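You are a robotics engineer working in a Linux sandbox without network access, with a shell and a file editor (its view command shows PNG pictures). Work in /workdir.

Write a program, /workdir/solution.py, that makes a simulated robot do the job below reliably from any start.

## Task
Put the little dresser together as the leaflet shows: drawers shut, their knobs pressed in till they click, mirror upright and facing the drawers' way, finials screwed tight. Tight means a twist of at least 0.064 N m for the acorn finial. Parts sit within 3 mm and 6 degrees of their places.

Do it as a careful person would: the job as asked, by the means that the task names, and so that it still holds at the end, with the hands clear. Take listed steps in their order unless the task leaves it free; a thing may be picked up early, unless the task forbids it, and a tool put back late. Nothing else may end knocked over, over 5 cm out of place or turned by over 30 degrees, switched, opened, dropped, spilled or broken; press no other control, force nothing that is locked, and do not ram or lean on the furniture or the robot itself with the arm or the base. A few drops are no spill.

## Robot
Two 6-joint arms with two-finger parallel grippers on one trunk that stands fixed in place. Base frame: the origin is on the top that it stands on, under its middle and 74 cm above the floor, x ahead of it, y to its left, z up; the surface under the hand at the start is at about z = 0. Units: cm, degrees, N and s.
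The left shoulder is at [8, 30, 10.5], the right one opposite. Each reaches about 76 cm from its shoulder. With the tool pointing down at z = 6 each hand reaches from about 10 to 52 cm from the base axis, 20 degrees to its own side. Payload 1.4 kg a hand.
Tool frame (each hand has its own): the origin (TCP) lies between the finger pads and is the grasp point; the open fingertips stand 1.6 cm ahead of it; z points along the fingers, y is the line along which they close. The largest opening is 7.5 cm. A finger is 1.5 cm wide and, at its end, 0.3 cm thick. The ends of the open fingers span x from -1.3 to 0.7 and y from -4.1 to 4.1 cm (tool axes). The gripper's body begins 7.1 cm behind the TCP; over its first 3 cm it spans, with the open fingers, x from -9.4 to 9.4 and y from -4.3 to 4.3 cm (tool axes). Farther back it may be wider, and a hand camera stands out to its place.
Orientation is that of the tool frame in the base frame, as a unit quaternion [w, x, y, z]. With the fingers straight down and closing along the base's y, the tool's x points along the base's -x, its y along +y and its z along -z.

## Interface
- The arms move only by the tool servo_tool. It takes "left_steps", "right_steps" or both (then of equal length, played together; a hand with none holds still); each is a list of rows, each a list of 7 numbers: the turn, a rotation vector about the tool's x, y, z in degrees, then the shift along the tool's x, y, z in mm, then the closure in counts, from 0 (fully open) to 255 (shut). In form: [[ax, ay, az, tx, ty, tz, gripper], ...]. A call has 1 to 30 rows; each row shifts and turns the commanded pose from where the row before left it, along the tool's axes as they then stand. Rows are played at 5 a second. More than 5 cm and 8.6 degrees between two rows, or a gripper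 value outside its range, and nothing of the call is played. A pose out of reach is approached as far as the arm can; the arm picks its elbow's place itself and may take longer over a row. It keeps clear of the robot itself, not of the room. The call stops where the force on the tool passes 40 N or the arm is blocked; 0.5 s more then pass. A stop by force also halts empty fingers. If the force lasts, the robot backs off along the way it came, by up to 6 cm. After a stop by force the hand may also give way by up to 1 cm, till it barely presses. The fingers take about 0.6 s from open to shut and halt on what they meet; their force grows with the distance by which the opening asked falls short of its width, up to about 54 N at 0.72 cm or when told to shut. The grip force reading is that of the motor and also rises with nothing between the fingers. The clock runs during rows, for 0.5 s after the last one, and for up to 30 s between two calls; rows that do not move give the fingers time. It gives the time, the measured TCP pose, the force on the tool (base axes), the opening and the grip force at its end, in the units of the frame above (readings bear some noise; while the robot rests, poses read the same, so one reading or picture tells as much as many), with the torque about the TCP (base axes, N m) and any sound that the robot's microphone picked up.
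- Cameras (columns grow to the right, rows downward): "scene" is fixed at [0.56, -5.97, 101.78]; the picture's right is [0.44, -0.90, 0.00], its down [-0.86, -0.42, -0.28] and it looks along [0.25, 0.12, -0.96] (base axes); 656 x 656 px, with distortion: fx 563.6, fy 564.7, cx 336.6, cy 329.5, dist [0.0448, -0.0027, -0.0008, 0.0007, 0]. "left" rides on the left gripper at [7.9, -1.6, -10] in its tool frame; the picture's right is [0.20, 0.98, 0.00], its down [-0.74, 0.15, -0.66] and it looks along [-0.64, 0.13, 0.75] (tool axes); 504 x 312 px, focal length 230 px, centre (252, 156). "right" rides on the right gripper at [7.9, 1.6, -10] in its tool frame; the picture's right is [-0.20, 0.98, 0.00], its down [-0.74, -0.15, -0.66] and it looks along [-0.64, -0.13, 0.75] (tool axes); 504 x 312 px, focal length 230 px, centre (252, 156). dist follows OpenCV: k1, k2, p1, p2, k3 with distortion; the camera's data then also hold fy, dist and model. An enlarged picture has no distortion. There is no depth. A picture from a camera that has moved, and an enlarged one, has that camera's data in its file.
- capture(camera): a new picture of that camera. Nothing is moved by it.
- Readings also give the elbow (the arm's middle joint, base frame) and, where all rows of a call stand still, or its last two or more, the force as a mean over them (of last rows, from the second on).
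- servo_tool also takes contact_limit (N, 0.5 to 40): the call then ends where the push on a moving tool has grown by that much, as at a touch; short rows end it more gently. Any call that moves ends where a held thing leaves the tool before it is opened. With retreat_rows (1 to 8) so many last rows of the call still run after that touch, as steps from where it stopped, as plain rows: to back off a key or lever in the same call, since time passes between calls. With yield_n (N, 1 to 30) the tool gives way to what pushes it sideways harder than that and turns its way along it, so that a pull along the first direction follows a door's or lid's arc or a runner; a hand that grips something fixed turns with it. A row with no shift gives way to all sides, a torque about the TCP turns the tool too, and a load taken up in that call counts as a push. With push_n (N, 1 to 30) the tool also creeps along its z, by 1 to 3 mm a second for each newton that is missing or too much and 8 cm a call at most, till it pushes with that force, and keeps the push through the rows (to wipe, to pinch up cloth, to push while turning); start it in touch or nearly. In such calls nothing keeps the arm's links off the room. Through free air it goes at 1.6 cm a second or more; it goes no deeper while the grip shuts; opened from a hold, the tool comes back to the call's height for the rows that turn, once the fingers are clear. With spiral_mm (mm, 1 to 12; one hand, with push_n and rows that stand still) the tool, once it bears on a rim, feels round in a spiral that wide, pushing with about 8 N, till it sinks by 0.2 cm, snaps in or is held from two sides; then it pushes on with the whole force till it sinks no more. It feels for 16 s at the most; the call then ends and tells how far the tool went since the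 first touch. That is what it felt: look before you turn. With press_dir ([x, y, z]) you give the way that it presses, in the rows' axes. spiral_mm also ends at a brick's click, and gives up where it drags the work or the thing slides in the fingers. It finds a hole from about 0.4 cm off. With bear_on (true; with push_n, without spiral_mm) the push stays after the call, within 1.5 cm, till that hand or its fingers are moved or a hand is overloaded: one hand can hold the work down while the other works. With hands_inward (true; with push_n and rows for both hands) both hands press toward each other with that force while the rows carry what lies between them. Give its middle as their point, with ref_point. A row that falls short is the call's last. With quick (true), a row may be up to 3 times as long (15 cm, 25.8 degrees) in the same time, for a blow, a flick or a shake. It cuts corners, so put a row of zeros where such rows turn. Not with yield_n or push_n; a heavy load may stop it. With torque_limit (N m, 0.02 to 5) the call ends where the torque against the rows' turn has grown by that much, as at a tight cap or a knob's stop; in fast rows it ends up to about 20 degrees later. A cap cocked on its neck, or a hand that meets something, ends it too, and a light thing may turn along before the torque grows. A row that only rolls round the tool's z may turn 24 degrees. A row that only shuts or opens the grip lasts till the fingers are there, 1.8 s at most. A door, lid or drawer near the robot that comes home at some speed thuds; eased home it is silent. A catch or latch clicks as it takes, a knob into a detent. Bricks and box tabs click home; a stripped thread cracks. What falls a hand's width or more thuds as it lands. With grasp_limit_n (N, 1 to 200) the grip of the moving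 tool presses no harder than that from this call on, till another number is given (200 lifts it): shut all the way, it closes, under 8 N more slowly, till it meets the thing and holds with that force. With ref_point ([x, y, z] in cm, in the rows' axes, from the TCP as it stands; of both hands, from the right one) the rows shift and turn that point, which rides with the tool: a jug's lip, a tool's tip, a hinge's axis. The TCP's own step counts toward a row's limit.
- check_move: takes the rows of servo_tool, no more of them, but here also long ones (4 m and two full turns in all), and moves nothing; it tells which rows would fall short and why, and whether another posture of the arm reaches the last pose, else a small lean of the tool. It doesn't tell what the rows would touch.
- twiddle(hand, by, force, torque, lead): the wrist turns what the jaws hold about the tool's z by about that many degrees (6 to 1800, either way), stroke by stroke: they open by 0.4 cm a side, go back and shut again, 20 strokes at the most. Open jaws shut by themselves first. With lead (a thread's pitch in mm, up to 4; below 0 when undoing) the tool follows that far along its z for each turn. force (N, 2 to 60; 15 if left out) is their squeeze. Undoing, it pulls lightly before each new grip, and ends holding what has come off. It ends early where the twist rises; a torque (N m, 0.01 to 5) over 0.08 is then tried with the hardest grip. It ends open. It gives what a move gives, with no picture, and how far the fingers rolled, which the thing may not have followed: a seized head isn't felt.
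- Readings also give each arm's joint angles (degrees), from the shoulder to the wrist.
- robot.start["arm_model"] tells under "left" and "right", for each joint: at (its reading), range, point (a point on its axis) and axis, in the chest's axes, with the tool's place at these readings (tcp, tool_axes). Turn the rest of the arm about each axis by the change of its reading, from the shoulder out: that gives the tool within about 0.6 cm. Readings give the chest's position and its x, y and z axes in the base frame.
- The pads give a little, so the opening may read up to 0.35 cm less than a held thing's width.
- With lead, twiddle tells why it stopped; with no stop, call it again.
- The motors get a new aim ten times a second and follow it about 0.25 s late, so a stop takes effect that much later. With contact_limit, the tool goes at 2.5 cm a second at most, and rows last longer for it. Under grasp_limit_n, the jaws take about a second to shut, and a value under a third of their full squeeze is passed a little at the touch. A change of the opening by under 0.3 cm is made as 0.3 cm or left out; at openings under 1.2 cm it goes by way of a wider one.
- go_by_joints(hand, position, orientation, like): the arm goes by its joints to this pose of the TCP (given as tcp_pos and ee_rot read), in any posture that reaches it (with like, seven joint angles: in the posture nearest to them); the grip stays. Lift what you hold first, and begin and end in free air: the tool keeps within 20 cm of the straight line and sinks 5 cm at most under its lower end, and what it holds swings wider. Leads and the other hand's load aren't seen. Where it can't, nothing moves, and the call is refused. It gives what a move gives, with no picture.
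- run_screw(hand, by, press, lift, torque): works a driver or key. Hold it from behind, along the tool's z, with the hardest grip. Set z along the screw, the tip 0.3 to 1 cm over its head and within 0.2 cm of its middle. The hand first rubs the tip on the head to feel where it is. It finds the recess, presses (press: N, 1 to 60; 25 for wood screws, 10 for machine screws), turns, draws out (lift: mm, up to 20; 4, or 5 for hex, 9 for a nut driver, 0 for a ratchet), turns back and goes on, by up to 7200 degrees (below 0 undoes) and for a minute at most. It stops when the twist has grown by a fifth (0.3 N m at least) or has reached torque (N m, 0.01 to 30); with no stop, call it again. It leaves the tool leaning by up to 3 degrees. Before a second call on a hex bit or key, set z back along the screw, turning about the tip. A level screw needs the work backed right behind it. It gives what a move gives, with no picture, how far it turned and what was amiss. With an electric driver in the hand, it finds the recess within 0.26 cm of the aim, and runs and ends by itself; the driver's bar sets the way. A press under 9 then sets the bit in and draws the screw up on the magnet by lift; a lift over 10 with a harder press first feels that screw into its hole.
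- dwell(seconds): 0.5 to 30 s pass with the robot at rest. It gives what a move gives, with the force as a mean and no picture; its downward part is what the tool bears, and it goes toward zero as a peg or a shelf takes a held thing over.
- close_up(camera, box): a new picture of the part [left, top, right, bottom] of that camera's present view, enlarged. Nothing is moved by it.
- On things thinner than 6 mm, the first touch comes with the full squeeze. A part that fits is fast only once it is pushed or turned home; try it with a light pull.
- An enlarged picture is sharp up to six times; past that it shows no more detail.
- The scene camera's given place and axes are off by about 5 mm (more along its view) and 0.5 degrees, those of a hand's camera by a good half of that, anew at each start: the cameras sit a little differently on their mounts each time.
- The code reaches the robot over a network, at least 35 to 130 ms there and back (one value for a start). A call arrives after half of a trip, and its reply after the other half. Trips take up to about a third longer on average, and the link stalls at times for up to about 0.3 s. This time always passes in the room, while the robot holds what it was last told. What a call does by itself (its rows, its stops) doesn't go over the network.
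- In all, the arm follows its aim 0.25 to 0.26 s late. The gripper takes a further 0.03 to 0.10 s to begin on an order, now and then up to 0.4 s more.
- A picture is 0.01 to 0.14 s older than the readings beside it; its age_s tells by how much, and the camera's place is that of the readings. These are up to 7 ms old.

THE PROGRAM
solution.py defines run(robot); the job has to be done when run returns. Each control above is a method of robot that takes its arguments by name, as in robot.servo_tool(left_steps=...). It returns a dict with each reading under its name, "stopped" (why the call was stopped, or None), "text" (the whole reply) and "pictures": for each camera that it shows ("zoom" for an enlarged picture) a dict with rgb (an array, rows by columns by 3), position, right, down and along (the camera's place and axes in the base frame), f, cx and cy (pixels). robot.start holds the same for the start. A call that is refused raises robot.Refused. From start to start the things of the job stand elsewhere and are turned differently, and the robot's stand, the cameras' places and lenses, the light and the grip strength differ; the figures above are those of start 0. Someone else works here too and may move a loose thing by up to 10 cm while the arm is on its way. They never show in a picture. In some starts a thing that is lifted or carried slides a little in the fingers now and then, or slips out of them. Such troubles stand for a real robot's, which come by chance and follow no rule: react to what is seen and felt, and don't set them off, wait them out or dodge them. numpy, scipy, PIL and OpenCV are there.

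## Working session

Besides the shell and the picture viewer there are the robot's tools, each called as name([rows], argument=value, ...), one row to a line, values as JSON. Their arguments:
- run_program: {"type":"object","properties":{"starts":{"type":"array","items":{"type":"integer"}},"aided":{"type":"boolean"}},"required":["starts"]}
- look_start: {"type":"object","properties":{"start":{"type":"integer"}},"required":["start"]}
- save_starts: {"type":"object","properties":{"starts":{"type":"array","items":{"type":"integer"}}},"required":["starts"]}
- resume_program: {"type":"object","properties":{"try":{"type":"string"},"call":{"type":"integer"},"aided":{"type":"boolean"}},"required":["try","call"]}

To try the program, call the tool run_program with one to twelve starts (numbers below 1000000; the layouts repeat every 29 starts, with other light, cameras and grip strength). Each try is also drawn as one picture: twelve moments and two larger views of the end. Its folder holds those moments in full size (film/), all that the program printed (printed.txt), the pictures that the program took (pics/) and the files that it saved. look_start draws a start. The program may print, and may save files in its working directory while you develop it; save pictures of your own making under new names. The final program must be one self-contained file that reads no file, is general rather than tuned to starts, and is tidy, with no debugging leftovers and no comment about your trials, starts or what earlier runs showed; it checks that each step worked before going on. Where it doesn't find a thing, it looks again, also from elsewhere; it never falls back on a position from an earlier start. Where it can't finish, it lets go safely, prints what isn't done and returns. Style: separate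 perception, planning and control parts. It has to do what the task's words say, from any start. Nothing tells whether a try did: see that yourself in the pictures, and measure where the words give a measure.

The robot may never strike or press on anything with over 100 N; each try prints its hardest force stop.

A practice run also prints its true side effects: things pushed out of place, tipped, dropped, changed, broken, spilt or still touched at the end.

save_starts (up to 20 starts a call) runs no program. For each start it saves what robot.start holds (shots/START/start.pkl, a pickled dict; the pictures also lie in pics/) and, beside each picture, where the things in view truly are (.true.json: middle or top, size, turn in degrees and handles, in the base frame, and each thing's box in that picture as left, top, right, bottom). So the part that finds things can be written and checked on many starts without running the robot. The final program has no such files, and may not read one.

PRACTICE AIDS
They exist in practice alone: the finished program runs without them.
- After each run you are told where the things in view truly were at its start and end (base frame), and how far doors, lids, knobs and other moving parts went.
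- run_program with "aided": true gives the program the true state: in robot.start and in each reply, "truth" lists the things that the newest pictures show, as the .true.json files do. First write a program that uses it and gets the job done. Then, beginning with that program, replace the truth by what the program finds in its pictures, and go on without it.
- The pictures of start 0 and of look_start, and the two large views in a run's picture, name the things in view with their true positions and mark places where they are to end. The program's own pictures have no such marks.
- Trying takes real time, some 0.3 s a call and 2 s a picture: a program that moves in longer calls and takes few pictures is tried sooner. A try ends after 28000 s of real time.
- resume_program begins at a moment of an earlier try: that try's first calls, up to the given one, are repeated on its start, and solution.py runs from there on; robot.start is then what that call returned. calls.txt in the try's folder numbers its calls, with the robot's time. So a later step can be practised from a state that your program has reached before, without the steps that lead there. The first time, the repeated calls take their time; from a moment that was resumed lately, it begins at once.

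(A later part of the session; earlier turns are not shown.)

```bash
cd /workdir; cat src/50_control.py; cat src/45_planner.py
```

```text
# ======================================================================================================
# Control: moving soft arms exactly
# ======================================================================================================

STIFFNESS = np.radians([80.0, 80.0, 80.0, 10.0, 10.0, 10.0])


class Trouble(Exception):
    """A step did not work."""


class Blocked(Trouble):
    """The robot has cut a move short."""


class Guarded(Blocked):
    """The robot has cut a move short to keep clear of itself."""


class Offsets:
    """How far the true joint angles lie from their readings, in a state of posture, travel and push.

    A Gaussian process with shares for the joints' zeros, the arm's footing, bending, play and give under load."""

    ZEROS, BENDING, PLAY, GIVE = np.array([1.5, 1.5, 1.5, 1.5, 1.5, 2.0]), 0.33, 0.13, 0.07
    FOOTING = np.r_[0.65, 0.65, 0.5, np.radians([0.5, 0.5, 0.5])]

    def __init__(self, kinematics):
        self.kinematics, self.samples, self.rest = kinematics, [], np.zeros(6)

    def state(self, joints, travel, push):
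        """Rows of joint values: the three given, then what each error of the footing amounts to."""
        lever = pose(self.kinematics.points[0] - self.kinematics.forward(joints)[:3, 3])
        footing = np.linalg.lstsq(self.kinematics.jacobian(joints), twist_matrix(lever) * self.FOOTING, rcond=1e-3)[0]
        return np.vstack([joints, travel, push, footing.T])

    def _kernel(self, a, b):
        apart = a[:, None, :3] - b[None, :, :3]
        near = np.exp(-0.5 * np.sum((apart[:, :, 0] / (35, 30, 30, 35, 35, 70)) ** 2, 2))
        values = self.ZEROS ** 2 + self.BENDING ** 2 * near[..., None] + self.PLAY ** 2 * np.exp(-np.abs(apart[:, :, 1]) / 1.5)
        values += self.GIVE ** 2 * a[:, None, 2] * b[None, :, 2] * np.exp(-np.abs(apart[:, :, 2]) / 6)
        blocks = np.einsum('abi,ij->aibj', values, np.eye(6)) + np.einsum('aki,bkj->aibj', a[:, 3:], b[:, 3:])
        return blocks.reshape(6 * len(a), 6 * len(b))

    def predict(self, state):
        mean, prior = self.rest - self.GIVE * state[2], self._kernel(state[None], state[None])
        if not self.samples:
            return mean, prior
        cross = self._kernel(state[None], self.states)
        return mean + cross @ self.weights, prior - cross @ self.precision @ cross.T

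    def learn(self, state, before, after):
        """Keeps what a picture added, given the mean and covariance before and after it."""
        (mean, cov), (new_mean, new_cov) = before, after
        information = np.linalg.inv(new_cov) - np.linalg.inv(cov)
        pull = np.linalg.solve(new_cov, new_mean) - np.linalg.solve(cov, mean) + information @ (self.GIVE * state[2])
        fading = np.linalg.inv(np.eye(6) + information * 0.03 ** 2)
        information, pull = fading @ information, fading @ pull
        if self.samples and norm(self.samples[-1][0][:3] - state[:3]) < 0.3:
            _, earlier, earlier_pull = self.samples.pop()
            information, pull = information + earlier, pull + earlier_pull
        self.samples.append((state, information, pull))
        if len(self.samples) > 30:
            postures = np.array([sample[0][0] for sample in self.samples])
            self.samples.pop(int(np.argmin([np.abs(postures[i + 1:] - postures[i]).max(1).min() for i in range(26)])))
        self.states, information = np.array([s[0] for s in self.samples]), block_diag(*[s[1] for s in self.samples])
        gain = np.linalg.inv(np.eye(len(information)) + information @ self._kernel(self.states, self.states))
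        self.weights, self.precision = gain @ np.concatenate([s[2] for s in self.samples]), gain @ information
        self.rest = self.rest + new_mean - self.predict(state)[0]


class Leads:
    """How far a command has to run ahead of each joint: its sag, and its friction in the way that it moves."""

    def __init__(self):
        self.values = np.c_[np.zeros(6), (0.4, 0.75, 0.9, 1.0, 0.8, 0.85)]
        self.cov = np.tile(np.diag([0.5 ** 2, 0.2 ** 2]), (6, 1, 1))

    @property
    def friction(self):
        return self.values[:, 1]

    def lead(self, ways):
        return self.values[:, 0] + self.friction * ways

    def unsettle(self, degrees):
        self.cov[:, 0, 0] += degrees ** 2

    def learn(self, joint, way, lead):
        row = np.array([1.0, way])
        gain = self.cov[joint] @ row / (row @ self.cov[joint] @ row + 0.15 ** 2)
        self.values[joint] += gain * np.clip(lead - row @ self.values[joint], -1.5, 1.5)
        self.cov[joint] -= np.outer(gain, row @ self.cov[joint]) - np.diag([0.05 ** 2, 0.02 ** 2])


class Link:
    """The robot's calls. Every reply brings both hands up to date."""

    def __init__(self, robot):
        self.robot, self.sounds = robot, []
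        self.left, self.right = self.hands = [Hand(self, side, robot.start) for side in ('left', 'right')]

    def call(self, name, **arguments):
        try:
            reply = getattr(self.robot, name)(**arguments)
        except self.robot.Refused as refusal:
            raise Trouble(f'{name} was refused: {refusal}') from refusal
        for hand in self.hands:
            hand.read(reply)
        self.sounds += re.findall(r'\w+', str(reply.get('heard') or '').lower())
        return reply

    def heard(self, *words):
        return any(word in self.sounds for word in words)

    def picture(self, camera, box=None):
        if box is None:
            return self.call('capture', camera=camera)['pictures'][camera]
        return self.call('close_up', camera=camera, box=[float(side) for side in box])['pictures']['zoom']

    def play(self, commands, **options):
        """Plays lists of commanded postures, one for each hand that moves."""
        aims = {hand: hand.aims(postures) for hand, postures in commands.items()}
        count = max(len(poses) for poses in aims.values())
        for start in range(0, count - 1, 30):
            chunks = {hand: (poses + poses[-1:] * count)[start:min(start + 31, count)] for hand, poses in aims.items()}
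            reply = self.call('servo_tool', **{hand.side + '_steps': hand.rows(poses) for hand, poses in chunks.items()}, **options)
            short = re.search(r'row (\d+): ([^;]*); short by ([\d.]+) cm and ([\d.]+) deg', str(reply.get('text', '')))
            for hand, poses in chunks.items():
                hand.command = poses[-1]
                hand.locate()
                if reply.get('stopped'):
                    hand.aim_anew(hand.kinematics.forward(hand.joints))
                elif short and 'meet' in short[2]:
                    ends = poses[int(short[1]) - 1:int(short[1]) + 1]
                    missing = np.max(np.array(short.groups()[2:], float) / np.maximum(distance(*ends), 1e-3))
                    hand.aim_anew(blend(*ends, 1 - min(missing, 1)))
                elif short:
                    hand.aim_anew(hand.command if np.abs(hand.push).max() < 5 else hand.kinematics.forward(hand.joints))
            if reply.get('stopped'):
                raise Blocked(f'a move was stopped: {reply["stopped"]}')
            if short and ('meet' in short[2] or float(short[3]) > 1):
                raise Guarded(f'a move was cut short: {short[2]}')


class Hand:
    """One arm. Postures and poses that it is given are true ones; it allows for its offsets, sag and friction."""

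    def __init__(self, link, side, start):
        self.link, self.side = link, side
        self.kinematics = Kinematics(start['arm_model'][side], np.array(start['chest position']))
        self.offsets, self.leads, self.travel, self.closure = Offsets(self.kinematics), Leads(), np.zeros(6), 0
        self.joints = self.kinematics.from_readings(start[side + '_joint angles'])
        self.node, self.gap, self.load = Node(side + ' hand'), None, None
        self.command, self.bracing, self.bent = self.kinematics.forward(self.joints), None, np.zeros(6)
        self.read(start)
        self.camera = Node(side + ' camera', inverse(self.command) @ camera_pose(start['pictures'][side]), parent=self.node)
        self.camera.doubt(0.2, 0.3)
        self.body = Body(self.kinematics, self.camera.local[1, 3])

    @property
    def other(self):
        return self.link.right if self is self.link.left else self.link.left

    @property
    def pose(self):
        return self.node.pose

    @property
    def posture(self):
        return self.joints + self.offset

    def read(self, reply):
        if self.side + '_joint angles' not in reply:
            return
        joints = self.kinematics.from_readings(reply[self.side + '_joint angles'])
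        gap = float(reply[self.side + '_finger_gap'])
        if gap != self.gap:
            self.gap, self.node.shape = gap, finger_shape(gap)
        self.travel = self.travel + np.abs(joints - self.joints)
        self.joints = joints
        self.locate()

    @property
    def push(self):
        """By how much each joint's command leads beyond what friction explains."""
        lead = np.nan_to_num(self.kinematics.solve(self.command) - self.joints - self.leads.lead(0))
        return lead - np.clip(lead, -self.leads.friction, self.leads.friction)

    @property
    def state(self):
        return self.offsets.state(self.joints, self.travel, self.push)

    def locate(self):
        self.offset, self.offset_cov = self.offsets.predict(self.state)
        self.node.local = self.kinematics.forward(self.posture)
        jacobian = self._tool_jacobian()
        self.node.cov = jacobian @ self.offset_cov @ jacobian.T

    def distrust(self):
        """Widens the doubt about its pose, until the next reading."""
        self.offset_cov, self.node.cov = 6 * self.offset_cov, 6 * self.node.cov

    def _tool_jacobian(self):
        axes = self.pose[:3, :3].T
        return block_diag(axes, axes) @ self.kinematics.jacobian(self.posture)

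    def learn(self, cov):
        """Takes in the pose that a fit has given the hand's node."""
        back = np.linalg.inv(self._tool_jacobian())
        after = self.offset + back @ difference(self.kinematics.forward(self.posture), self.pose), back @ cov @ back.T
        self.offsets.learn(self.state, (self.offset, self.offset_cov), after)
        self.locate()

    def reach(self, tool):
        """The posture for a pose of the tool, or the nearest that the joints allow."""
        return self.kinematics.nearest([tool], self.offset)[0]

    def spheres(self):
        """The arm with the gripper's body, and the fingers."""
        arm, gripper, fingers, _ = self.body.spheres(self.posture[None], self.gap)
        return np.vstack([arm[0], gripper[0]]), fingers[0]

    def as_read(self):
        """The arm with the gripper's body where the robot takes them to be, and where they are commanded."""
        postures = np.array([self.joints] + [self.kinematics.solve(self.command)] * bool(self.push.any()))
        return np.concatenate(self.body.spheres(postures, self.gap)[:2], 1).reshape(-1, 4)

    def bulk(self):
        """Spheres that fill all of it, with its load."""
        arm, fingers = self.spheres()
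        load = moved_beads(self.load.pose[None], self.load.kind.beads)[0, ::3] if self.load else np.zeros((0, 4))
        return np.vstack([arm, fingers[::2], load])

    def aims(self, postures):
        """Commanded poses, from the present one through some postures, at most a row apart."""
        aims, limits = [self.command], self.kinematics.limits
        for goal in self.kinematics.forward(np.clip(np.atleast_2d(postures), limits[:, 0] + 0.3, limits[:, 1] - 0.3)):
            cm, degrees = distance(aims[-1], goal)
            aims += [blend(aims[-1], goal, share) for share in np.linspace(0, 1, int(max(cm / 4.8, degrees / 8.4)) + 2)[1:]]
        return aims

    def rows(self, aims):
        steps = [difference(a, b) for a, b in zip(aims, aims[1:])]
        return [np.r_[np.degrees(step[3:]), 10 * step[:3]].tolist() + [self.closure] for step in steps]

    def aim_anew(self, command):
        """Gives the command as a whole pose, for the robot has changed it on the way."""
        self.command = command
        self.locate()
        self.leads.unsettle(1.0)
        orientation = np.roll(Rotation.from_matrix(command[:3, :3]).as_quat(), 1)
        with contextlib.suppress(Trouble):
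            self.link.call('go_by_joints', hand=self.side, position=command[:3, 3].tolist(), orientation=orientation.tolist())

    def bending(self, force, point=None):
        """The lead of each joint that makes the tool press with a force (N, base axes) at a point."""
        arm = np.zeros(3) if point is None else point - self.pose[:3, 3]
        return np.degrees(self.kinematics.jacobian(self.posture).T @ np.r_[force, np.cross(arm, force)]) / 100 / STIFFNESS

    def commands(self, postures):
        """Commands that make the joints pass through true postures, and the way that each joint moves."""
        shares = np.linspace(0, 1, len(postures))[:, None]
        moved = np.abs(np.diff(np.vstack([self.posture, postures]), axis=0)).sum(0)
        final = self.offsets.predict(self.offsets.state(postures[-1] - self.offset, self.travel + moved, self.push))[0]
        aims = postures - self.offset - shares * (final - self.offset)
        padded = np.vstack([self.joints, aims, aims[-1]])
        ways = np.clip((padded[2:] - padded[:-2]) / 0.02, -1, 1) * (moved > 0.1)
        ways[-1] = ways[max(len(ways) - 2, 0)]
        staying = np.clip(self.kinematics.solve(self.command), *(self.joints + self.leads.lead(way) for way in (-0.6, 0.6)))
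        return np.where(moved > 0.1, aims + self.leads.lead(ways), staying), ways

    def follow(self, way, pace=1.0, free=True):
        """Goes along a list of postures. A move through free air also teaches the leads."""
        postures = paced(self.kinematics, np.vstack([self.posture, way]), pace)
        commands, ways = self.commands(postures)
        start, wanted, self.bent = self.joints, postures[-1] - self.posture, np.zeros(6)
        self.link.play({self: np.vstack([commands, commands[-1]])})
        if free and np.abs(self.push).max() > 3.5:
            self.aim_anew(self.kinematics.forward(self.joints + self.leads.lead(0)))
            raise Blocked(f'something holds the {self.side} arm back')
        if free:
            self.leads.unsettle(min(0.4, 0.1 + 0.01 * norm(self.joints - start)))
            steady = np.all(ways[-4:] * ways[-1] > 0.5, 0) & (np.abs(wanted) > 0.1)
            for joint in np.flatnonzero(steady):
                self.leads.learn(joint, np.sign(ways[-1, joint]), commands[-1, joint] - self.joints[joint])

    def line(self, *tools):
        """Postures along straight lines through tool poses."""
        line = [self.pose]
        for tool in tools:
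            cm, degrees = distance(line[-1], tool)
            line += [blend(line[-1], tool, share) for share in np.linspace(0, 1, int(max(cm, degrees / 4)) + 2)[1:]]
        way = self.kinematics.nearest(line[1:], self.offset)
        if not np.isfinite(way).all() or distance(self.kinematics.forward(way[-1]), tools[-1])[0] > 1.5:
< truncated lines 298-336 >
...       self.closure = int(np.clip(round((1 - (gap + 0.04) / OPEN) * 255), 0, 255)) if gap > 0 else 255
        options = {} if force is None else {'grasp_limit_n': force}
        self.link.play({self: [self.kinematics.solve(self.command)] * 2}, **options)


LIFT = 3.2
REST = np.array([0.0, -28.0, 22.0, -24.0, 0.0, 0.0])

# The table, the arms' foot plates and the wall in the base frame; what stands behind the board in its frame.
FURNITURE = np.vstack([MAST, [((-30, -90, -9), (110, 90, 0)), ((-1, 20, 0), (13, 40, 1)), ((-1, -40, 0), (13, -20, 1)),
                              ((-30, 45, 0), (110, 90, 90))]])
BACKDROP = np.array([((-50, 15.8, 0), (-10, 40, 11.5))]
                    + [((-12, 15.8 + step, 0), (48, 40, 2.67 * (step + 1))) for step in range(10)], float)


class Choice:
    """A hand, a grip, and the part's poses when it is taken and when it is let go."""

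    def __init__(self, score, hand, grip, start, end):
        self.score, self.hand, self.grip, self.start, self.end = score, hand, grip, start, end


class Planner:
    """Chooses grips, viewpoints and routes among the things on the bench."""

    SPARE = 1.4

    def __init__(self, bench):
        self.bench, self.hands = bench, bench.link.hands

    def obstacles(self, without=()):
        bench, held = self.bench, [hand.load for hand in self.hands]
        found = [(np.eye(4), FURNITURE), (bench.board.pose, BACKDROP)]
        if not bench.chest.known:
            found.append((bench.board.pose, np.array([((-18, -17, 0), (18, 15, 9.5))], float)))
        return found + [(part.pose, part.kind.boxes) for part in bench.known() if part not in without and part not in held]

    def room(self, hand, gap=None, without=(), touchable=(), alone=False):
        """The room for a hand as it is now. With alone, it is empty and the other arm is taken to be out of the way."""
        others, guarded = (hand.other.body.parts[0][1],) * 2 if alone else (hand.other.bulk(), hand.other.as_read())
        load = None if alone or not hand.load else moved_beads(hand.load.local[None], hand.load.kind.beads)[0]
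        return Room(hand.body, self.obstacles(tuple(without) + tuple(touchable)), others, hand.gap if gap is None else gap,
                    load, [(part.pose, part.kind.boxes) for part in touchable], hand.offset, guarded)

    def rate(self, hand, part, grips, frames, present=False, ample=0.6):
        """How well each grip suits each of some poses of the part; below zero, not at all. Present, it lies there now."""
        tools = np.array(frames)[None] @ np.array([grip.tool for grip in grips]).reshape(-1, 1, 4, 4)
        joints = hand.kinematics.solve(tools)
        slack = hand.kinematics.slack(joints - hand.offset)
        widths = np.broadcast_to(np.array([grip.width for grip in grips])[:, None], slack.shape)
        scores = np.full(slack.shape, -99.0)
        for width in np.unique(widths):
            chosen = (widths == width) & (slack > 3) & (tools[..., 2, 2] < 0.1)
            if chosen.any():
                room = self.room(hand, width + self.SPARE, alone=True, without=[part] * (not present or part.kind.turned))
                gaps = room.clearance(joints[chosen])
                if present:
                    fingers = moved_beads(tools[chosen], finger_beads(width - PAD_GIVE))
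                    gaps = np.minimum(gaps, box_gaps(fingers, self.obstacles([part])))
                scores[chosen] = np.where(gaps > 0.05, 3 + 0.6 * np.minimum(gaps / ample, 1) + np.minimum(slack[chosen], 15) / 30, -99)
        far = np.linalg.norm(tools[..., :2, 3] - hand.kinematics.points[0, :2], axis=-1)
        return scores - part.kind.turned * tools[..., 2, 1] ** 2 - 0.15 * (1 + tools[..., 2, 2]) - far / 60

    @staticmethod
    def spun(part, frame, lying):
        """The poses that are as good as a given one. A turned part that lies is taken from its sides."""
        if not part.kind.turned:
            return [frame]
        if not lying or abs(frame[2, 2]) > 0.9:
            return [frame @ turn(EZ, spin) for spin in range(0, 360, 15)]
        level = np.degrees(np.arctan2(frame[2, 1], frame[2, 0]))
        return [frame @ turn(EZ, level + half + lean) for half in (0, 180) for lean in (0, -15, 15, -30, 30)]

    def choose(self, part, ends, hands, start=None, setting_down=False, liking=None):
        """The best way to take a part from where it lies, or from a start, through other poses with one grip; or None."""
        best = None
        for hand in hands:
            starts = self.spun(part, part.pose if start is None else start, True)
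            taking = self.rate(hand, part, part.kind.grips, starts, start is None)
            usable = np.flatnonzero(taking.max(1) > 0)
            lifted = self.rate(hand, part, [part.kind.grips[i] for i in usable], [shift(z=LIFT) @ frame for frame in starts], ample=1.6)
            taking = np.minimum(taking[usable], lifted)
            grips, taking = [part.kind.grips[i] for i in usable[taking.max(1) > 0]], taking[taking.max(1) > 0]
            variants = [self.spun(part, end, setting_down) for end in ends]
            total = np.min([self.rate(hand, part, grips, frames) for frames in variants], 0)
            for index, variant in zip(*np.nonzero(total > 0)):
                grip, end = grips[index], variants[-1][variant]
                score = total[index, variant] + taking[index].max() - grip.cost + (liking(end @ grip.tool) if liking else 0)
                if best is None or score > best.score:
                    best = Choice(score, hand, grip, starts[taking[index].argmax()], end)
        return best

    def pick_corner(self, hand, seat):
        """Lets that corner of a held part lead which suits the arm best."""
        def ease(lean):
            seat.lean = lean
            joints = hand.kinematics.solve(seat.tool(seat.depth + 0.6, 1, 1))
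            return hand.kinematics.slack(joints - hand.offset) + 5 * min(room.clearance(joints)[0], 1)

        room = self.room(hand, alone=True)
        seat.lean = max([seat.lean * (a, b, 1) for a in (1, -1) for b in (1, -1)], key=ease)

    def station(self, part, ends, hands):
        """How to move a part to a place from which one of some hands can bring it to its ends; or None."""
        bench, best = self.bench, (0, None)
        others = [(other.pose, other.kind.boxes) for other in bench.known() if other not in (part, bench.board)]
        places = [bench.board.pose @ home for kind, home, *_ in KIT if kind is part.kind]
        for place in places:
            if box_gaps(moved_beads(place[None], part.kind.beads), others)[0] < 0.5 or distance(place, part.pose)[0] < 1:
                continue
            second = self.choose(part, ends, hands, start=place)
            first = second and self.choose(part, [shift(z=3) @ place, place], self.hands, setting_down=True)
            if first and min(first.score, second.score) > best[0]:
                best = min(first.score, second.score), first
        return best[1]

    def vantage(self, hand, points, spheres=np.zeros((2, 0, 4)), **wishes):
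        """A posture, clear of some spheres, from which a hand's camera sees some points; or None."""
        target, kinematics = np.mean(points, 0), hand.kinematics
        bearing = np.degrees(np.arctan2(*(target - kinematics.points[0])[1::-1]))
        turns = np.array([turn(EZ, bearing + heading) @ turn(EX, lean) @ tool_at((0, 0, 0), 0, tilt)
                          for heading in range(-120, 121, 15) for lean in (-30, 0, 30) for tilt in range(-30, 61, 15)])
        spots = apply(hand.camera.local, [far * unit((right, down, 1)) for far in (18, 22, 27, 34)
                                          for right in (-0.5, 0, 0.5) for down in (-0.38, -0.15)])
        tools = np.repeat(turns, len(spots), 0)
        tools[:, :3, 3] = target - np.einsum('nab,mb->nma', turns[:, :3, :3], spots).reshape(-1, 3)
        joints = np.vstack([hand.posture, kinematics.solve(tools)])
        moves = np.abs(joints - hand.posture).max(1)
        return self._best_view(hand, self.room(hand), joints, 0.15 * (moves < 0.1) - moves / 300, points, spheres, **wishes)

    def brace(self, hand, seat, spheres):
        """A posture in which a hand's shut fingers bear on the chest's top behind a seat, and its camera sees that seat."""
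        chest = self.bench.chest
        line = apply(inverse(chest.pose), seat.entry)[0]
        spots = [(line + aside, y, CHEST_TOP) for aside in (0, -2.5, 2.5, -5, 5, -8, 8) for y in (-3.5, -1.5, 0.3, 3.4, 4.5)
                 if abs(line + aside) < (10.5 if y < -1 or y > 4 else 6)]
        turns = [turn(EZ, heading) @ turn(EX, lean) @ tool_at((0, 0, 0), 0, tilt) for heading in range(0, 360, 15)
                 for lean in range(-30, 31, 10) for tilt in range(-30, 31, 10)]
        tools = np.array([chest.pose @ pose(spot) @ turned @ pose(-FINGERTIP) for spot in spots for turned in turns])
        joints = hand.kinematics.solve(tools)
        scores = -0.3 * np.repeat(np.abs(np.array(spots)[:, 0] - line), len(turns)) - 4 * (1 + tools[:, 2, 2])
        scores[hand.kinematics.slack(joints - hand.offset) < 9] = np.nan
        room, spheres = self.room(hand, 0.0, touchable=[chest]), (spheres[0], spheres[1] + (0, 0, 0, 1.0))
        return self._best_view(hand, room, joints, scores, seat.landmarks(), spheres, toward=seat.way_in, blind=2.0)

    def _best_view(self, hand, room, joints, scores, points, spheres, across=None, toward=None, blind=9.0):
        """Of some postures with their scores, the free one with the best view of some points.

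        The view is better near, at right angles to across and along toward. Blind is the cost of none at all."""
        points, kinematics = np.asarray(points), hand.kinematics
        room.others, room.guarded = np.vstack([room.others, spheres[0]]), np.vstack([room.guarded, spheres[1]])
        usable = (kinematics.slack(joints) > 3) & (np.abs(joints[:, 0]) < 100) & (joints[:, 1] > -35) & np.isfinite(scores)
        usable[usable] = room.roughly(joints[usable]) > 1.8
        joints, scores = joints[usable], scores[usable]
        tools = kinematics.forward(joints)
        cameras = tools @ hand.camera.local
        rays = points.mean(0) - cameras[:, :3, 3]
        far, rays = np.linalg.norm(rays, axis=1), unit(rays)
        local = np.einsum('nab,na->nb', cameras[:, :3, :3], rays)
        outside = (np.abs(local[:, 0]) > 0.75 * local[:, 2]) | (np.abs(local[:, 1] + 0.2 * local[:, 2]) > 0.33 * local[:, 2])
        scores = scores - far / 14 - blind * outside
        scores += (0 if across is None else -1.5 * (rays @ unit(across)) ** 2) + (0 if toward is None else 1.5 * rays @ unit(toward))
        order, best = np.argsort(-scores)[:1500], (-np.inf, None)
        screens, fingers = np.vstack([*hand.other.spheres(), spheres[0]]), finger_beads(room.gap)
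        for batch in np.array_split(order, len(order) // 80 + 1):
            if len(batch) and scores[batch[0]] > best[0]:
                for index in batch[room.clearance(joints[batch]) > 1.6][::2]:
                    if scores[index] > best[0]:
                        hiding = np.vstack([screens, moved_beads(tools[index, None], fingers)[0]])
                        best = max(best, (scores[index] + 2.5 * (self._seen(cameras[index, :3, 3], points, hiding) - 1), index))
        return None if best[1] is None else joints[best[1]]

    def _seen(self, eye, points, screens):
        """The share of the points that nothing hides from an eye."""
        far, rays = np.linalg.norm(points - eye, axis=1), unit(points - eye)
        standing = [part for part in self.bench.known() if part not in [hand.load for hand in self.hands]]
        return np.mean(np.minimum(cast(standing, eye, rays)[0] + 0.5, screened(screens, eye, rays)) > far)

    def chest_route(self):
        """Poses that lead the chest, clear of the kit, to where both arms can work on it; none if it is there."""
        bench, board = self.bench, self.bench.board.pose
        local = inverse(board) @ bench.chest.pose
        now = np.r_[local[:2, 3], yaw_of(local)]
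        ahead = float(np.clip(apply(inverse(board), (35, board[1, 3], 0))[1], -3, 7))
        outline = np.array([(x, y, 1.5, 0) for x in np.linspace(-11.4, 11.4, 17) for y in np.linspace(-5.7, 5.7, 9)
                            if abs(x) > 11 or abs(y) > 5.5])
        obstacles = [(part.pose, part.kind.boxes) for part in bench.known() if part is not bench.chest]
        small = [(part.pose, part.kind.boxes) for part in bench.finials if part.known]

        def frames(states):
            return np.array([board @ flat(x, y, BOARD_TOP, yaw) for x, y, yaw in states])

        def leg(a, b):
            return list(np.linspace(a, b, int(max(norm(b[:2] - a[:2]) / 0.7, abs(b[2] - a[2]) / 4)) + 2)[1:])

        def cramped(states):
            return 10 * np.sum(1.2 - box_gaps(moved_beads(frames(states), outline), obstacles, 1.2))

        def unhandy(state):
            return 0.3 * abs(state[0]) + cramped([state]) + 4 - box_gaps(moved_beads(frames([state]), outline), small)[0]

        goal = min((np.array([x, ahead, 0.0]) for x in (0, -1, -2, -3)), key=unhandy)
        if abs(now[2]) < 6 and abs(now[0] - goal[0]) < 2 and -0.8 < now[1] - goal[1] < 2 and unhandy(now) < unhandy(goal) + 1.5:
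            return []
        routes = []
        for yaw in {0.0, 360.0 * np.sign(now[2]) * (abs(now[2]) > 140)}:
            for x, y in itertools.product((-3, -1.5, 0, 1.5), (-3, 0, 3)):
                for share in (0.0, 0.4):
                    marks = [now, np.r_[x, y, now[2] + share * (yaw - now[2]) / 2], np.r_[x, y, yaw - share * (yaw - now[2]) / 2],
                             np.r_[goal[:2], yaw]]
                    routes.append(sum((leg(a, b) for a, b in zip(marks, marks[1:])), []))
            routes.append(leg(now, np.r_[goal[:2], yaw]))
        return list(frames(min(routes, key=lambda states: len(states) + 2 * cramped(states[::2]))))

    def drag(self, route):
        """The hand and grip that can lead the chest farthest along a route, with the poses that it reaches."""
        chest, best = self.bench.chest, (0, None)
        grips = [grip for grip in chest.kind.grips if grip.tool[2, 2] < -0.999 and grip.tool[2, 3] > 9.3]
        for hand, grip in itertools.product(self.hands, grips):
            joints = hand.kinematics.solve(np.array([chest.pose] + route) @ grip.tool)
            gaps = self.room(hand, grip.width + self.SPARE, without=[chest], alone=True).clearance(joints)
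            slack = hand.kinematics.slack(joints - hand.offset)
            count = int(np.argmin(np.r_[(gaps > 1.0) & (slack > 5), False])) - 1
            score = count + min(gaps[:count + 1].min(initial=9), 3) / 6 + min(slack[:count + 1].min(initial=40), 40) / 80
            if count > 0 and score > best[0]:
                best = score, Choice(score, hand, grip, chest.pose, route[:count])
        return best[1]
```

```bash
cd /workdir; cat src/35_bench.py; cat src/20_shapes.py; cat src/00_head.py
```

```text
class Part(Node):
    """A thing on the bench. It is unknown, lies loose or in its holder, is held, or is fitted to the dresser."""

    def __init__(self, kind):
        super().__init__(kind.name, shape=kind.shape)
        self.kind, self.known, self.fitted, self.play, self.pivot = kind, False, False, None, np.eye(4)

    @property
    def middle(self):
        return apply(self.pose, self.shape.middle)

    @property
    def corners(self):
        return apply(self.pose, self.shape.corners)

    def angle_to(self, frame):
        return angle_between(self.pose[:3, 2], frame[:3, 2]) if self.kind.turned else distance(self.pose, frame)[1]

    def lay(self, frame):
        """Notes that it lies loose at about this pose."""
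        self.parent, self.local, self.known, self.fitted, self.play = None, frame.copy(), True, False, None
        self.loosen()

    def ride(self, parent, frame, play, pivot=np.eye(4)):
        """Notes that it sits in or on something, with some play (cm, degrees) about a frame given in its own."""
        self.parent, self.known, self.fitted, self.play, self.pivot = parent, True, False, play, pivot
        self.place(frame)
        self.loosen()

    def loosen(self, scale=1.0):
        """Allows for the ways in which it can lie otherwise than thought."""
        if self.play:
            self.doubt(*(scale * np.array(spread) for spread in self.play), self.pose @ self.pivot)
        elif self.kind.turned:
            along = unit(self.pose[:3, 2] * (1, 1, 0) + (1e-3, 0, 0))
            self.doubt((0.3 * scale, 0.3 * scale, 0.12), (0, 4 * scale, 5 * scale),
                       pose(self.middle, np.c_[along, np.cross(EZ, along), EZ]))
        else:
            self.doubt((0.25 * scale, 0.25 * scale, 0.01), (0.05, 0.05, 1.2 * scale), pose(self.middle))


class Bench:
    """What is known of the board and the parts, and the looking that keeps it up to date."""

    def __init__(self, link):
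        self.link, self.start = link, link.robot.start['pictures']
        self.overhead = Node('scene camera', camera_pose(self.start['scene']))
        self.board, self.chest = Part(BOARD), Part(CHEST)
        self.kit = [Part(kind) for kind, *_ in KIT]
        self.drawers, self.knobs, (self.rail,), self.posts, (self.mirror,) = (
            [part for part in self.kit if part.kind is kind] for kind in (DRAWER, KNOB, RAIL, POST, MIRROR))
        self.finials = [Part(FINIAL), Part(FINIAL)]
        self.parts = [self.board, self.chest] + self.kit + self.finials

    def known(self):
        return [part for part in self.parts if part.known]

    def scene(self):
        return self.known() + [hand.node for hand in self.link.hands]

    def support(self, points):
        """Height of the board or the table under points."""
        local = apply(inverse(self.board.pose), points)
        return BOARD_TOP * ((np.abs(local[..., 0]) < 36) & (np.abs(local[..., 1]) < 15))

    def resting(self, part):
        """The pose in which a part comes to lie when it is let go where it is."""
        frame = part.pose
        if part.kind.turned:
            attitude = min(part.kind.attitudes, key=lambda other: abs(other[2, 2] - frame[2, 2]))
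            yaw = np.degrees(np.arctan2(frame[0, 2], -frame[1, 2]))
        else:
            attitude = max(part.kind.attitudes, key=lambda other: other[2, :3] @ frame[2, :3])
            yaw = yaw_of(frame[:3, :3] @ attitude[:3, :3].T)
        return flat(*part.middle[:2], self.support(part.middle), yaw) @ attitude

    def view(self, hand=None, box=None, picture=None):
        """A picture from a hand or, with none, from the scene camera."""
        picture = picture or self.link.picture(hand.side if hand else 'scene', box)
        screens = [other.spheres()[0] + (0, 0, 0, 0.4) for other in self.link.hands if other is not hand]
        return View(picture, hand.camera if hand else self.overhead, np.vstack(screens))

    def close_view(self, hand, points, least=130):
        """An enlarged picture round some points, or None if they are not in the camera's field."""
        wide = View(self.start[hand.side if hand else 'scene'], hand.camera if hand else self.overhead)
        pixels, depths = wide.project(np.asarray(points))
        pixels = pixels[(depths > 3) & wide.inside(pixels, -30)]
        if not len(pixels):
            return None
        size = wide.size * np.clip(max((np.ptp(pixels, axis=0) + 30) / wide.size), least / wide.size[0], 1)
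        corner = np.clip((pixels.min(0) + pixels.max(0) - size) / 2, 0, wide.size - size)
        return self.view(hand, np.r_[corner, corner + size])

    def measure(self, views, subjects=()):
        """Fits the cameras' carriers and the subjects to some views. Returns the subjects that were recognised."""
        hands = [hand for hand in self.link.hands if any(view.camera is hand.camera for view in views)]
        carriers = [hand.node for hand in hands] + [self.overhead] * any(view.camera is self.overhead for view in views)
        parts = list(subjects) + [part for part in (self.board, self.chest) if part.known and part not in subjects]
        widened = False
        while True:
            pairs = [(view, part) for view in views for part in parts if self._may_show(view, part)]
            fit = Fit(carriers + [part for part in subjects if part in parts], self.scene())
            for carrier in carriers:
                fit.hunt([(view, part) for view, part in pairs if carrier in view.camera.chain()
                          and carrier not in part.chain()], [carrier])
            for part in fit.free[len(carriers):]:
                fit.hunt([(view, shown) for view, shown in pairs if part in shown.chain()], [part])
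            fit.refine(pairs)
            evidence = {part: fit.evidence(part) for part in parts}
            absent = [part for part, (share, count) in evidence.items() if count and share < 0.33]
            if not absent:
                break
            fit.undo()
            if widened:
                parts = [part for part in parts if part not in absent]
            else:
                widened = True
                for hand in hands:
                    hand.distrust()
        for hand in hands:
            hand.learn(fit.cov_of(hand.node))
        self.last_fit = fit
        return [part for part in subjects if part in parts and evidence[part][1] >= 20]

    @staticmethod
    def _may_show(view, part):
        pixel, depth = view.project(part.middle)
        return depth > -part.shape.radius and (depth < 2 * part.shape.radius
                                               or view.inside(pixel, -1.5 * part.shape.radius * view.focal[0] / depth))

    def calibrate(self, hand, view):
        """Finds how a hand's camera sits on its mount, from the edges of the fingers."""
        size, view.size = view.size, np.minimum(view.size, (view.size[0], 225))
        fit = Fit([hand.camera], [hand.node])
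        fit.hunt([(view, hand.node)])
        fit.refine([(view, hand.node)])
        view.size = size
        if fit.evidence()[0] < 0.35:
            fit.undo()

    def find_board(self):
        """Finds the board with the kit in its holders, and the hands' true places beside it, in the first pictures."""
        solids = list(BOARD.shape.solids)
        for kind, home, *_ in KIT:
            solids += [Solid(*np.split(apply(home, solid.corners), 2), solid.material) for solid in kind.shape.solids]
        views = [self.view(hand, picture=self.start[hand.side]) for hand in self.link.hands]
        overhead = self.view(picture=self.start['scene'])
        for hand, view in zip(self.link.hands, views):
            self.calibrate(hand, view)
        maps = [ColourMap(view, [hand.node for hand in self.link.hands]) for view in [overhead] + views]
        spots = np.stack(np.meshgrid(np.arange(24, 41, 0.8), np.arange(-8, 13, 0.8), 0), -1).reshape(-1, 3)
        guesses = likely_poses(maps, Shape(solids), CORK, [turn(EZ, yaw) for yaw in range(-104, -75, 2)], spots, 45, 1)
        if not guesses:
            raise Trouble('the board was not found')
        self.board.lay(guesses[0][1])
        for part, (_, home, cm, degrees) in zip(self.kit, KIT):
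            part.ride(self.board, self.board.pose @ home, (cm, degrees))
        self.board.loosen(3)
        self.overhead.doubt(0.3, 0.3)
        fit = Fit([self.board, self.overhead], self.scene())
        pairs = [(overhead, part) for part in self.known()]
        fit.hunt(pairs, [self.board])
        fit.refine(pairs)
        self.overhead.doubt(0.1, 0.1)
        for view in views:
            self.measure([view], [part for part in self.kit if part.shape.radius > 4])
        return [overhead] + views

    def find(self, part, views, centre, radius):
        """Searches some views for a part that lies loose within a radius of a point."""
        kind, part.known = part.kind, False
        maps = [ColourMap(view, self.scene()) for view in views]
        step = float(np.clip(kind.shape.radius / 8, 0.35, 1.0))
        spots = np.stack(np.meshgrid(*[np.arange(-radius, radius, step)] * 2, 0), -1).reshape(-1, 3)
        spots = spots[np.linalg.norm(spots, axis=1) < radius] + (centre[0], centre[1], 0)
        spots[:, 2] = self.support(spots)
        height = apply(kind.attitudes[0], kind.shape.middle)[2] * EZ
        votes = [m.vote(spots + height, kind.colour) for m in maps]
        if kind is not MIRROR:
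            spots = spots[np.max([chance * usable for chance, usable in votes], 0) > 0.4]
        yaws = range(0, 360, 30 if kind.turned else 10)
        attitudes = [turn(EZ, yaw) @ attitude for attitude in kind.attitudes
                     for yaw in ([0] if kind.turned and attitude[2, 2] > 0.99 else yaws)]
        best = 0.42, None
        for colours, frame in likely_poses(maps, kind.shape, kind.colour, attitudes, spots, 9 if kind.turned else 16):
            part.lay(frame)
            part.loosen(2.5)
            fit, pairs = Fit([part], self.scene()), [(view, part) for view in views]
            fit.hunt(pairs)
            fit.refine(pairs)
            share, count = fit.evidence()
            if count >= 10 and share + 0.15 * min(colours - 0.4, 0.4) > best[0]:
                best = share + 0.15 * min(colours - 0.4, 0.4), part.pose
        part.known = best[1] is not None
        if part.known:
            part.lay(best[1])
        self.last_score = best[0]
        return part.known


# Every part has x to the side, y to the back and z up as it sits in the dresser; knobs have z along their pin.

def chest_shape():
    depth, body = span(5.635), (-5.635, 5.31)
    pieces = walls(span(7.9), depth, span(6.055), span(0.45, 2.07), (6.6, 7.4), TEAL) + box(span(11.39), depth, (6.08, 6.6), TEAL)
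    pieces += box(span(10.99), body, (1.21, 1.92), TEAL) + box(span(10.99), (4.8, 5.31), (1.92, 6.08), TEAL)
    for xs in ((-10.99, -10.215), span(0.385), (10.215, 10.99)):
        pieces += box(xs, body, (1.92, 6.08), TEAL)
    for x, xs in ((-8.8, (-11.39, -7.9)), (8.8, (7.9, 11.39))):
        hole = span(0.627, x), span(0.627, 2.07)
        pieces += walls(xs, depth, *hole, (6.6, 7.4), TEAL) + walls(span(1.48, x), span(1.48, 2.07), *hole, (7.4, 8.59), TEAL)
    return Shape(pieces)


def drawer_shape():
    pieces = box(span(5.19), (-0.99, 0), span(2.31), CREAM)
    for side in (-1, 1):
        wall = np.array([(4.33, 0), (4.83, 0), (4.83, 9.29), (4.655, 9.63), (4.33, 9.63)]) * (side, 1)
        pieces += prism(wall, 2, -1.97, 1.92, WOOD)
    pieces += box(span(4.33), (0, 0.5), (-1.97, 1.92), WOOD) + box(span(4.33), (9.12, 9.63), (-1.97, 1.57), WOOD)
    pieces += box(span(4.33), (0.5, 9.12), (-1.97, -1.48), FELT)
    return Shape(pieces + lathe([(0.325, 0), (0.325, 4e-3)], DARK, shift(0, -0.99, 0.1) @ turn(EX, 90), 12))


def knob_shape():
    return Shape(lathe([(0.45, -2.28), (1.0, -2.01), (1.0, -1.01), (0.48, -0.71), (0.46, -0.39), (0.66, -0.2), (0.66, 0),
                        (0.27, 0), (0.27, 0.73), (0.18, 0.88)], BRASS))


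def rail_shape():
    pieces, angles = [], np.linspace(0, np.pi, 9)
    for start, end, top in ((-6.0, -4.02, 3.0), (-4.02, -1.56, 3.2), (-1.56, 1.56, 3.5), (1.56, 4.02, 3.2), (4.02, 6.0, 3.0)):
        arc = np.c_[(start + end) / 2 + (end - start) / 2 * np.cos(angles), 1.83 + (top - 1.83) * np.sin(angles)]
        pieces += prism(np.vstack([[(end, 0)], arc, [(start, 0)]]), 1, -0.4, 0.4, CREAM)
    return Shape(pieces)


def post_shape():
    pieces = box(span(0.6), span(0.6), (0, 2.03), WOOD)
    for heights in ((2.03, 4.12), (10.25, 14.45)):
        pieces += box(span(0.79), span(0.79), heights, TEAL)
    pieces += lathe([(0.78, 4.12), (0.48, 4.63), (0.77, 5.42), (0.81, 5.73), (0.7, 7.09), (0.51, 9.3), (0.71, 9.64),
                     (0.53, 9.99), (0.58, 10.25)], TEAL, sides=12, smooth=True)
    pieces += lathe([(0.3, 14.45), (0.3, 15.37), (0.2, 15.5)], STEEL, sides=12)
    pieces += box((0.79, 1.8), span(0.66), (11.25, 11.5), BRASS)
    for side in (-1, 1):
        cheek = np.array([(0.37, 11.5), (0.66, 11.5), (0.75, 12.85), (0.55, 12.85), (0.37, 12.45)]) * (side, 1)
        pieces += prism(cheek, 0, 0.79, 1.8, BRASS)
    return Shape(pieces)


def mirror_shape():
    def arch(inset):
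        angles = np.linspace(0, np.pi, 15)
        top = np.c_[(6.7 - inset) * np.cos(angles), 10.15 + (14.4 - 10.15 - inset) * np.sin(angles)]
        return np.vstack([[(6.7 - inset, inset)], top, [(inset - 6.7, inset)]])

    outer, inner = arch(0), arch(1.18)
    pieces = prism(outer, 1, 0.19, 0.6, WOOD) + prism(inner, 1, -0.03, 0.19, GLASS)
    for i in range(len(outer)):
        pieces += prism([outer[i - 1], outer[i], inner[i], inner[i - 1]], 1, -0.58, 0.19, CREAM)
    for side in (-1, 1):
        pieces += lathe([(0.26, 6.7), (0.26, 7.9)], BRASS, shift(0, -0.04, 7.78) @ turn(EY, 90 * side), 12)
    return Shape(pieces)


def finial_shape():
    return Shape(lathe([(0.9, 0), (0.89, 0.13), (0.68, 0.6), (0.91, 1.23), (1.22, 1.59), (1.17, 2.41), (0.79, 3.01),
                        (0.19, 3.4)], CREAM, smooth=True))


def board_shape():
    pieces = box(span(36.0), span(15.0), (0, 0.6), CORK) + box((14.95, 27.0), (-11.5, -7.5), (0.6, 2.38), WOOD)
    for side in (-1, 1):
        pieces += box(span(5.0, 23.5), (-2.5 + side * 0.51, -2.5 + side * 1.48), (0.6, 1.38), WOOD)
        pieces += box(span(5.0, 23.5), (5.5 + side * 0.67, 5.5 + side * 1.66), (0.6, 2.77), WOOD)
    for y in (0, 8):
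        pieces += box(span(1.3, -31.5), span(1.6, y - 8.4), (0.6, 1.39), WOOD)
        for side in (-1, 1):
            pieces += box((side * 0.7 - 31.5, side * 0.95 - 31.5), span(1.52, y - 8.4), (1.39, 1.61), WOOD)
    return Shape(pieces)


def finger_shape(gap):
    """Both fingers and the gripper's body, in the tool's frame."""
    pieces = []
    for side in (-1, 1):
        rings = [[(front, side * (gap / 2 + inner), z), (front, side * (gap / 2 + outer), z),
                  (back, side * (gap / 2 + outer), z), (back, side * (gap / 2 + inner), z)]
                 for z, front, back, inner, outer in ((1.65, 0.5, -0.71, 0.02, 0.31), (-0.94, 0.58, -2.82, 0.06, 0.68),
                                                      (-5.73, 0.54, -6.72, 0.38, 2.69))]
        pieces += [Solid(rings[0], rings[1], DARK), Solid(rings[1], rings[2], DARK)]
    return Shape(pieces + box((-9.4, 0.7), span(4.6), (-8.0, -4.9), UNKNOWN))
"""Assembles the little dresser with two arms.

The file has five parts: geometry (shapes of the kit and of the robot), perception (fitting those shapes to
pictures), planning (kinematics, clearances, paths), control (moving a soft arm exactly) and the job itself.
Lengths are in cm and angles in degrees unless a name says otherwise. Poses are 4 x 4 matrices.
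"""
import contextlib
import itertools
import re

import cv2
import numpy as np
from scipy.linalg import block_diag
from scipy.spatial.transform import Rotation
```

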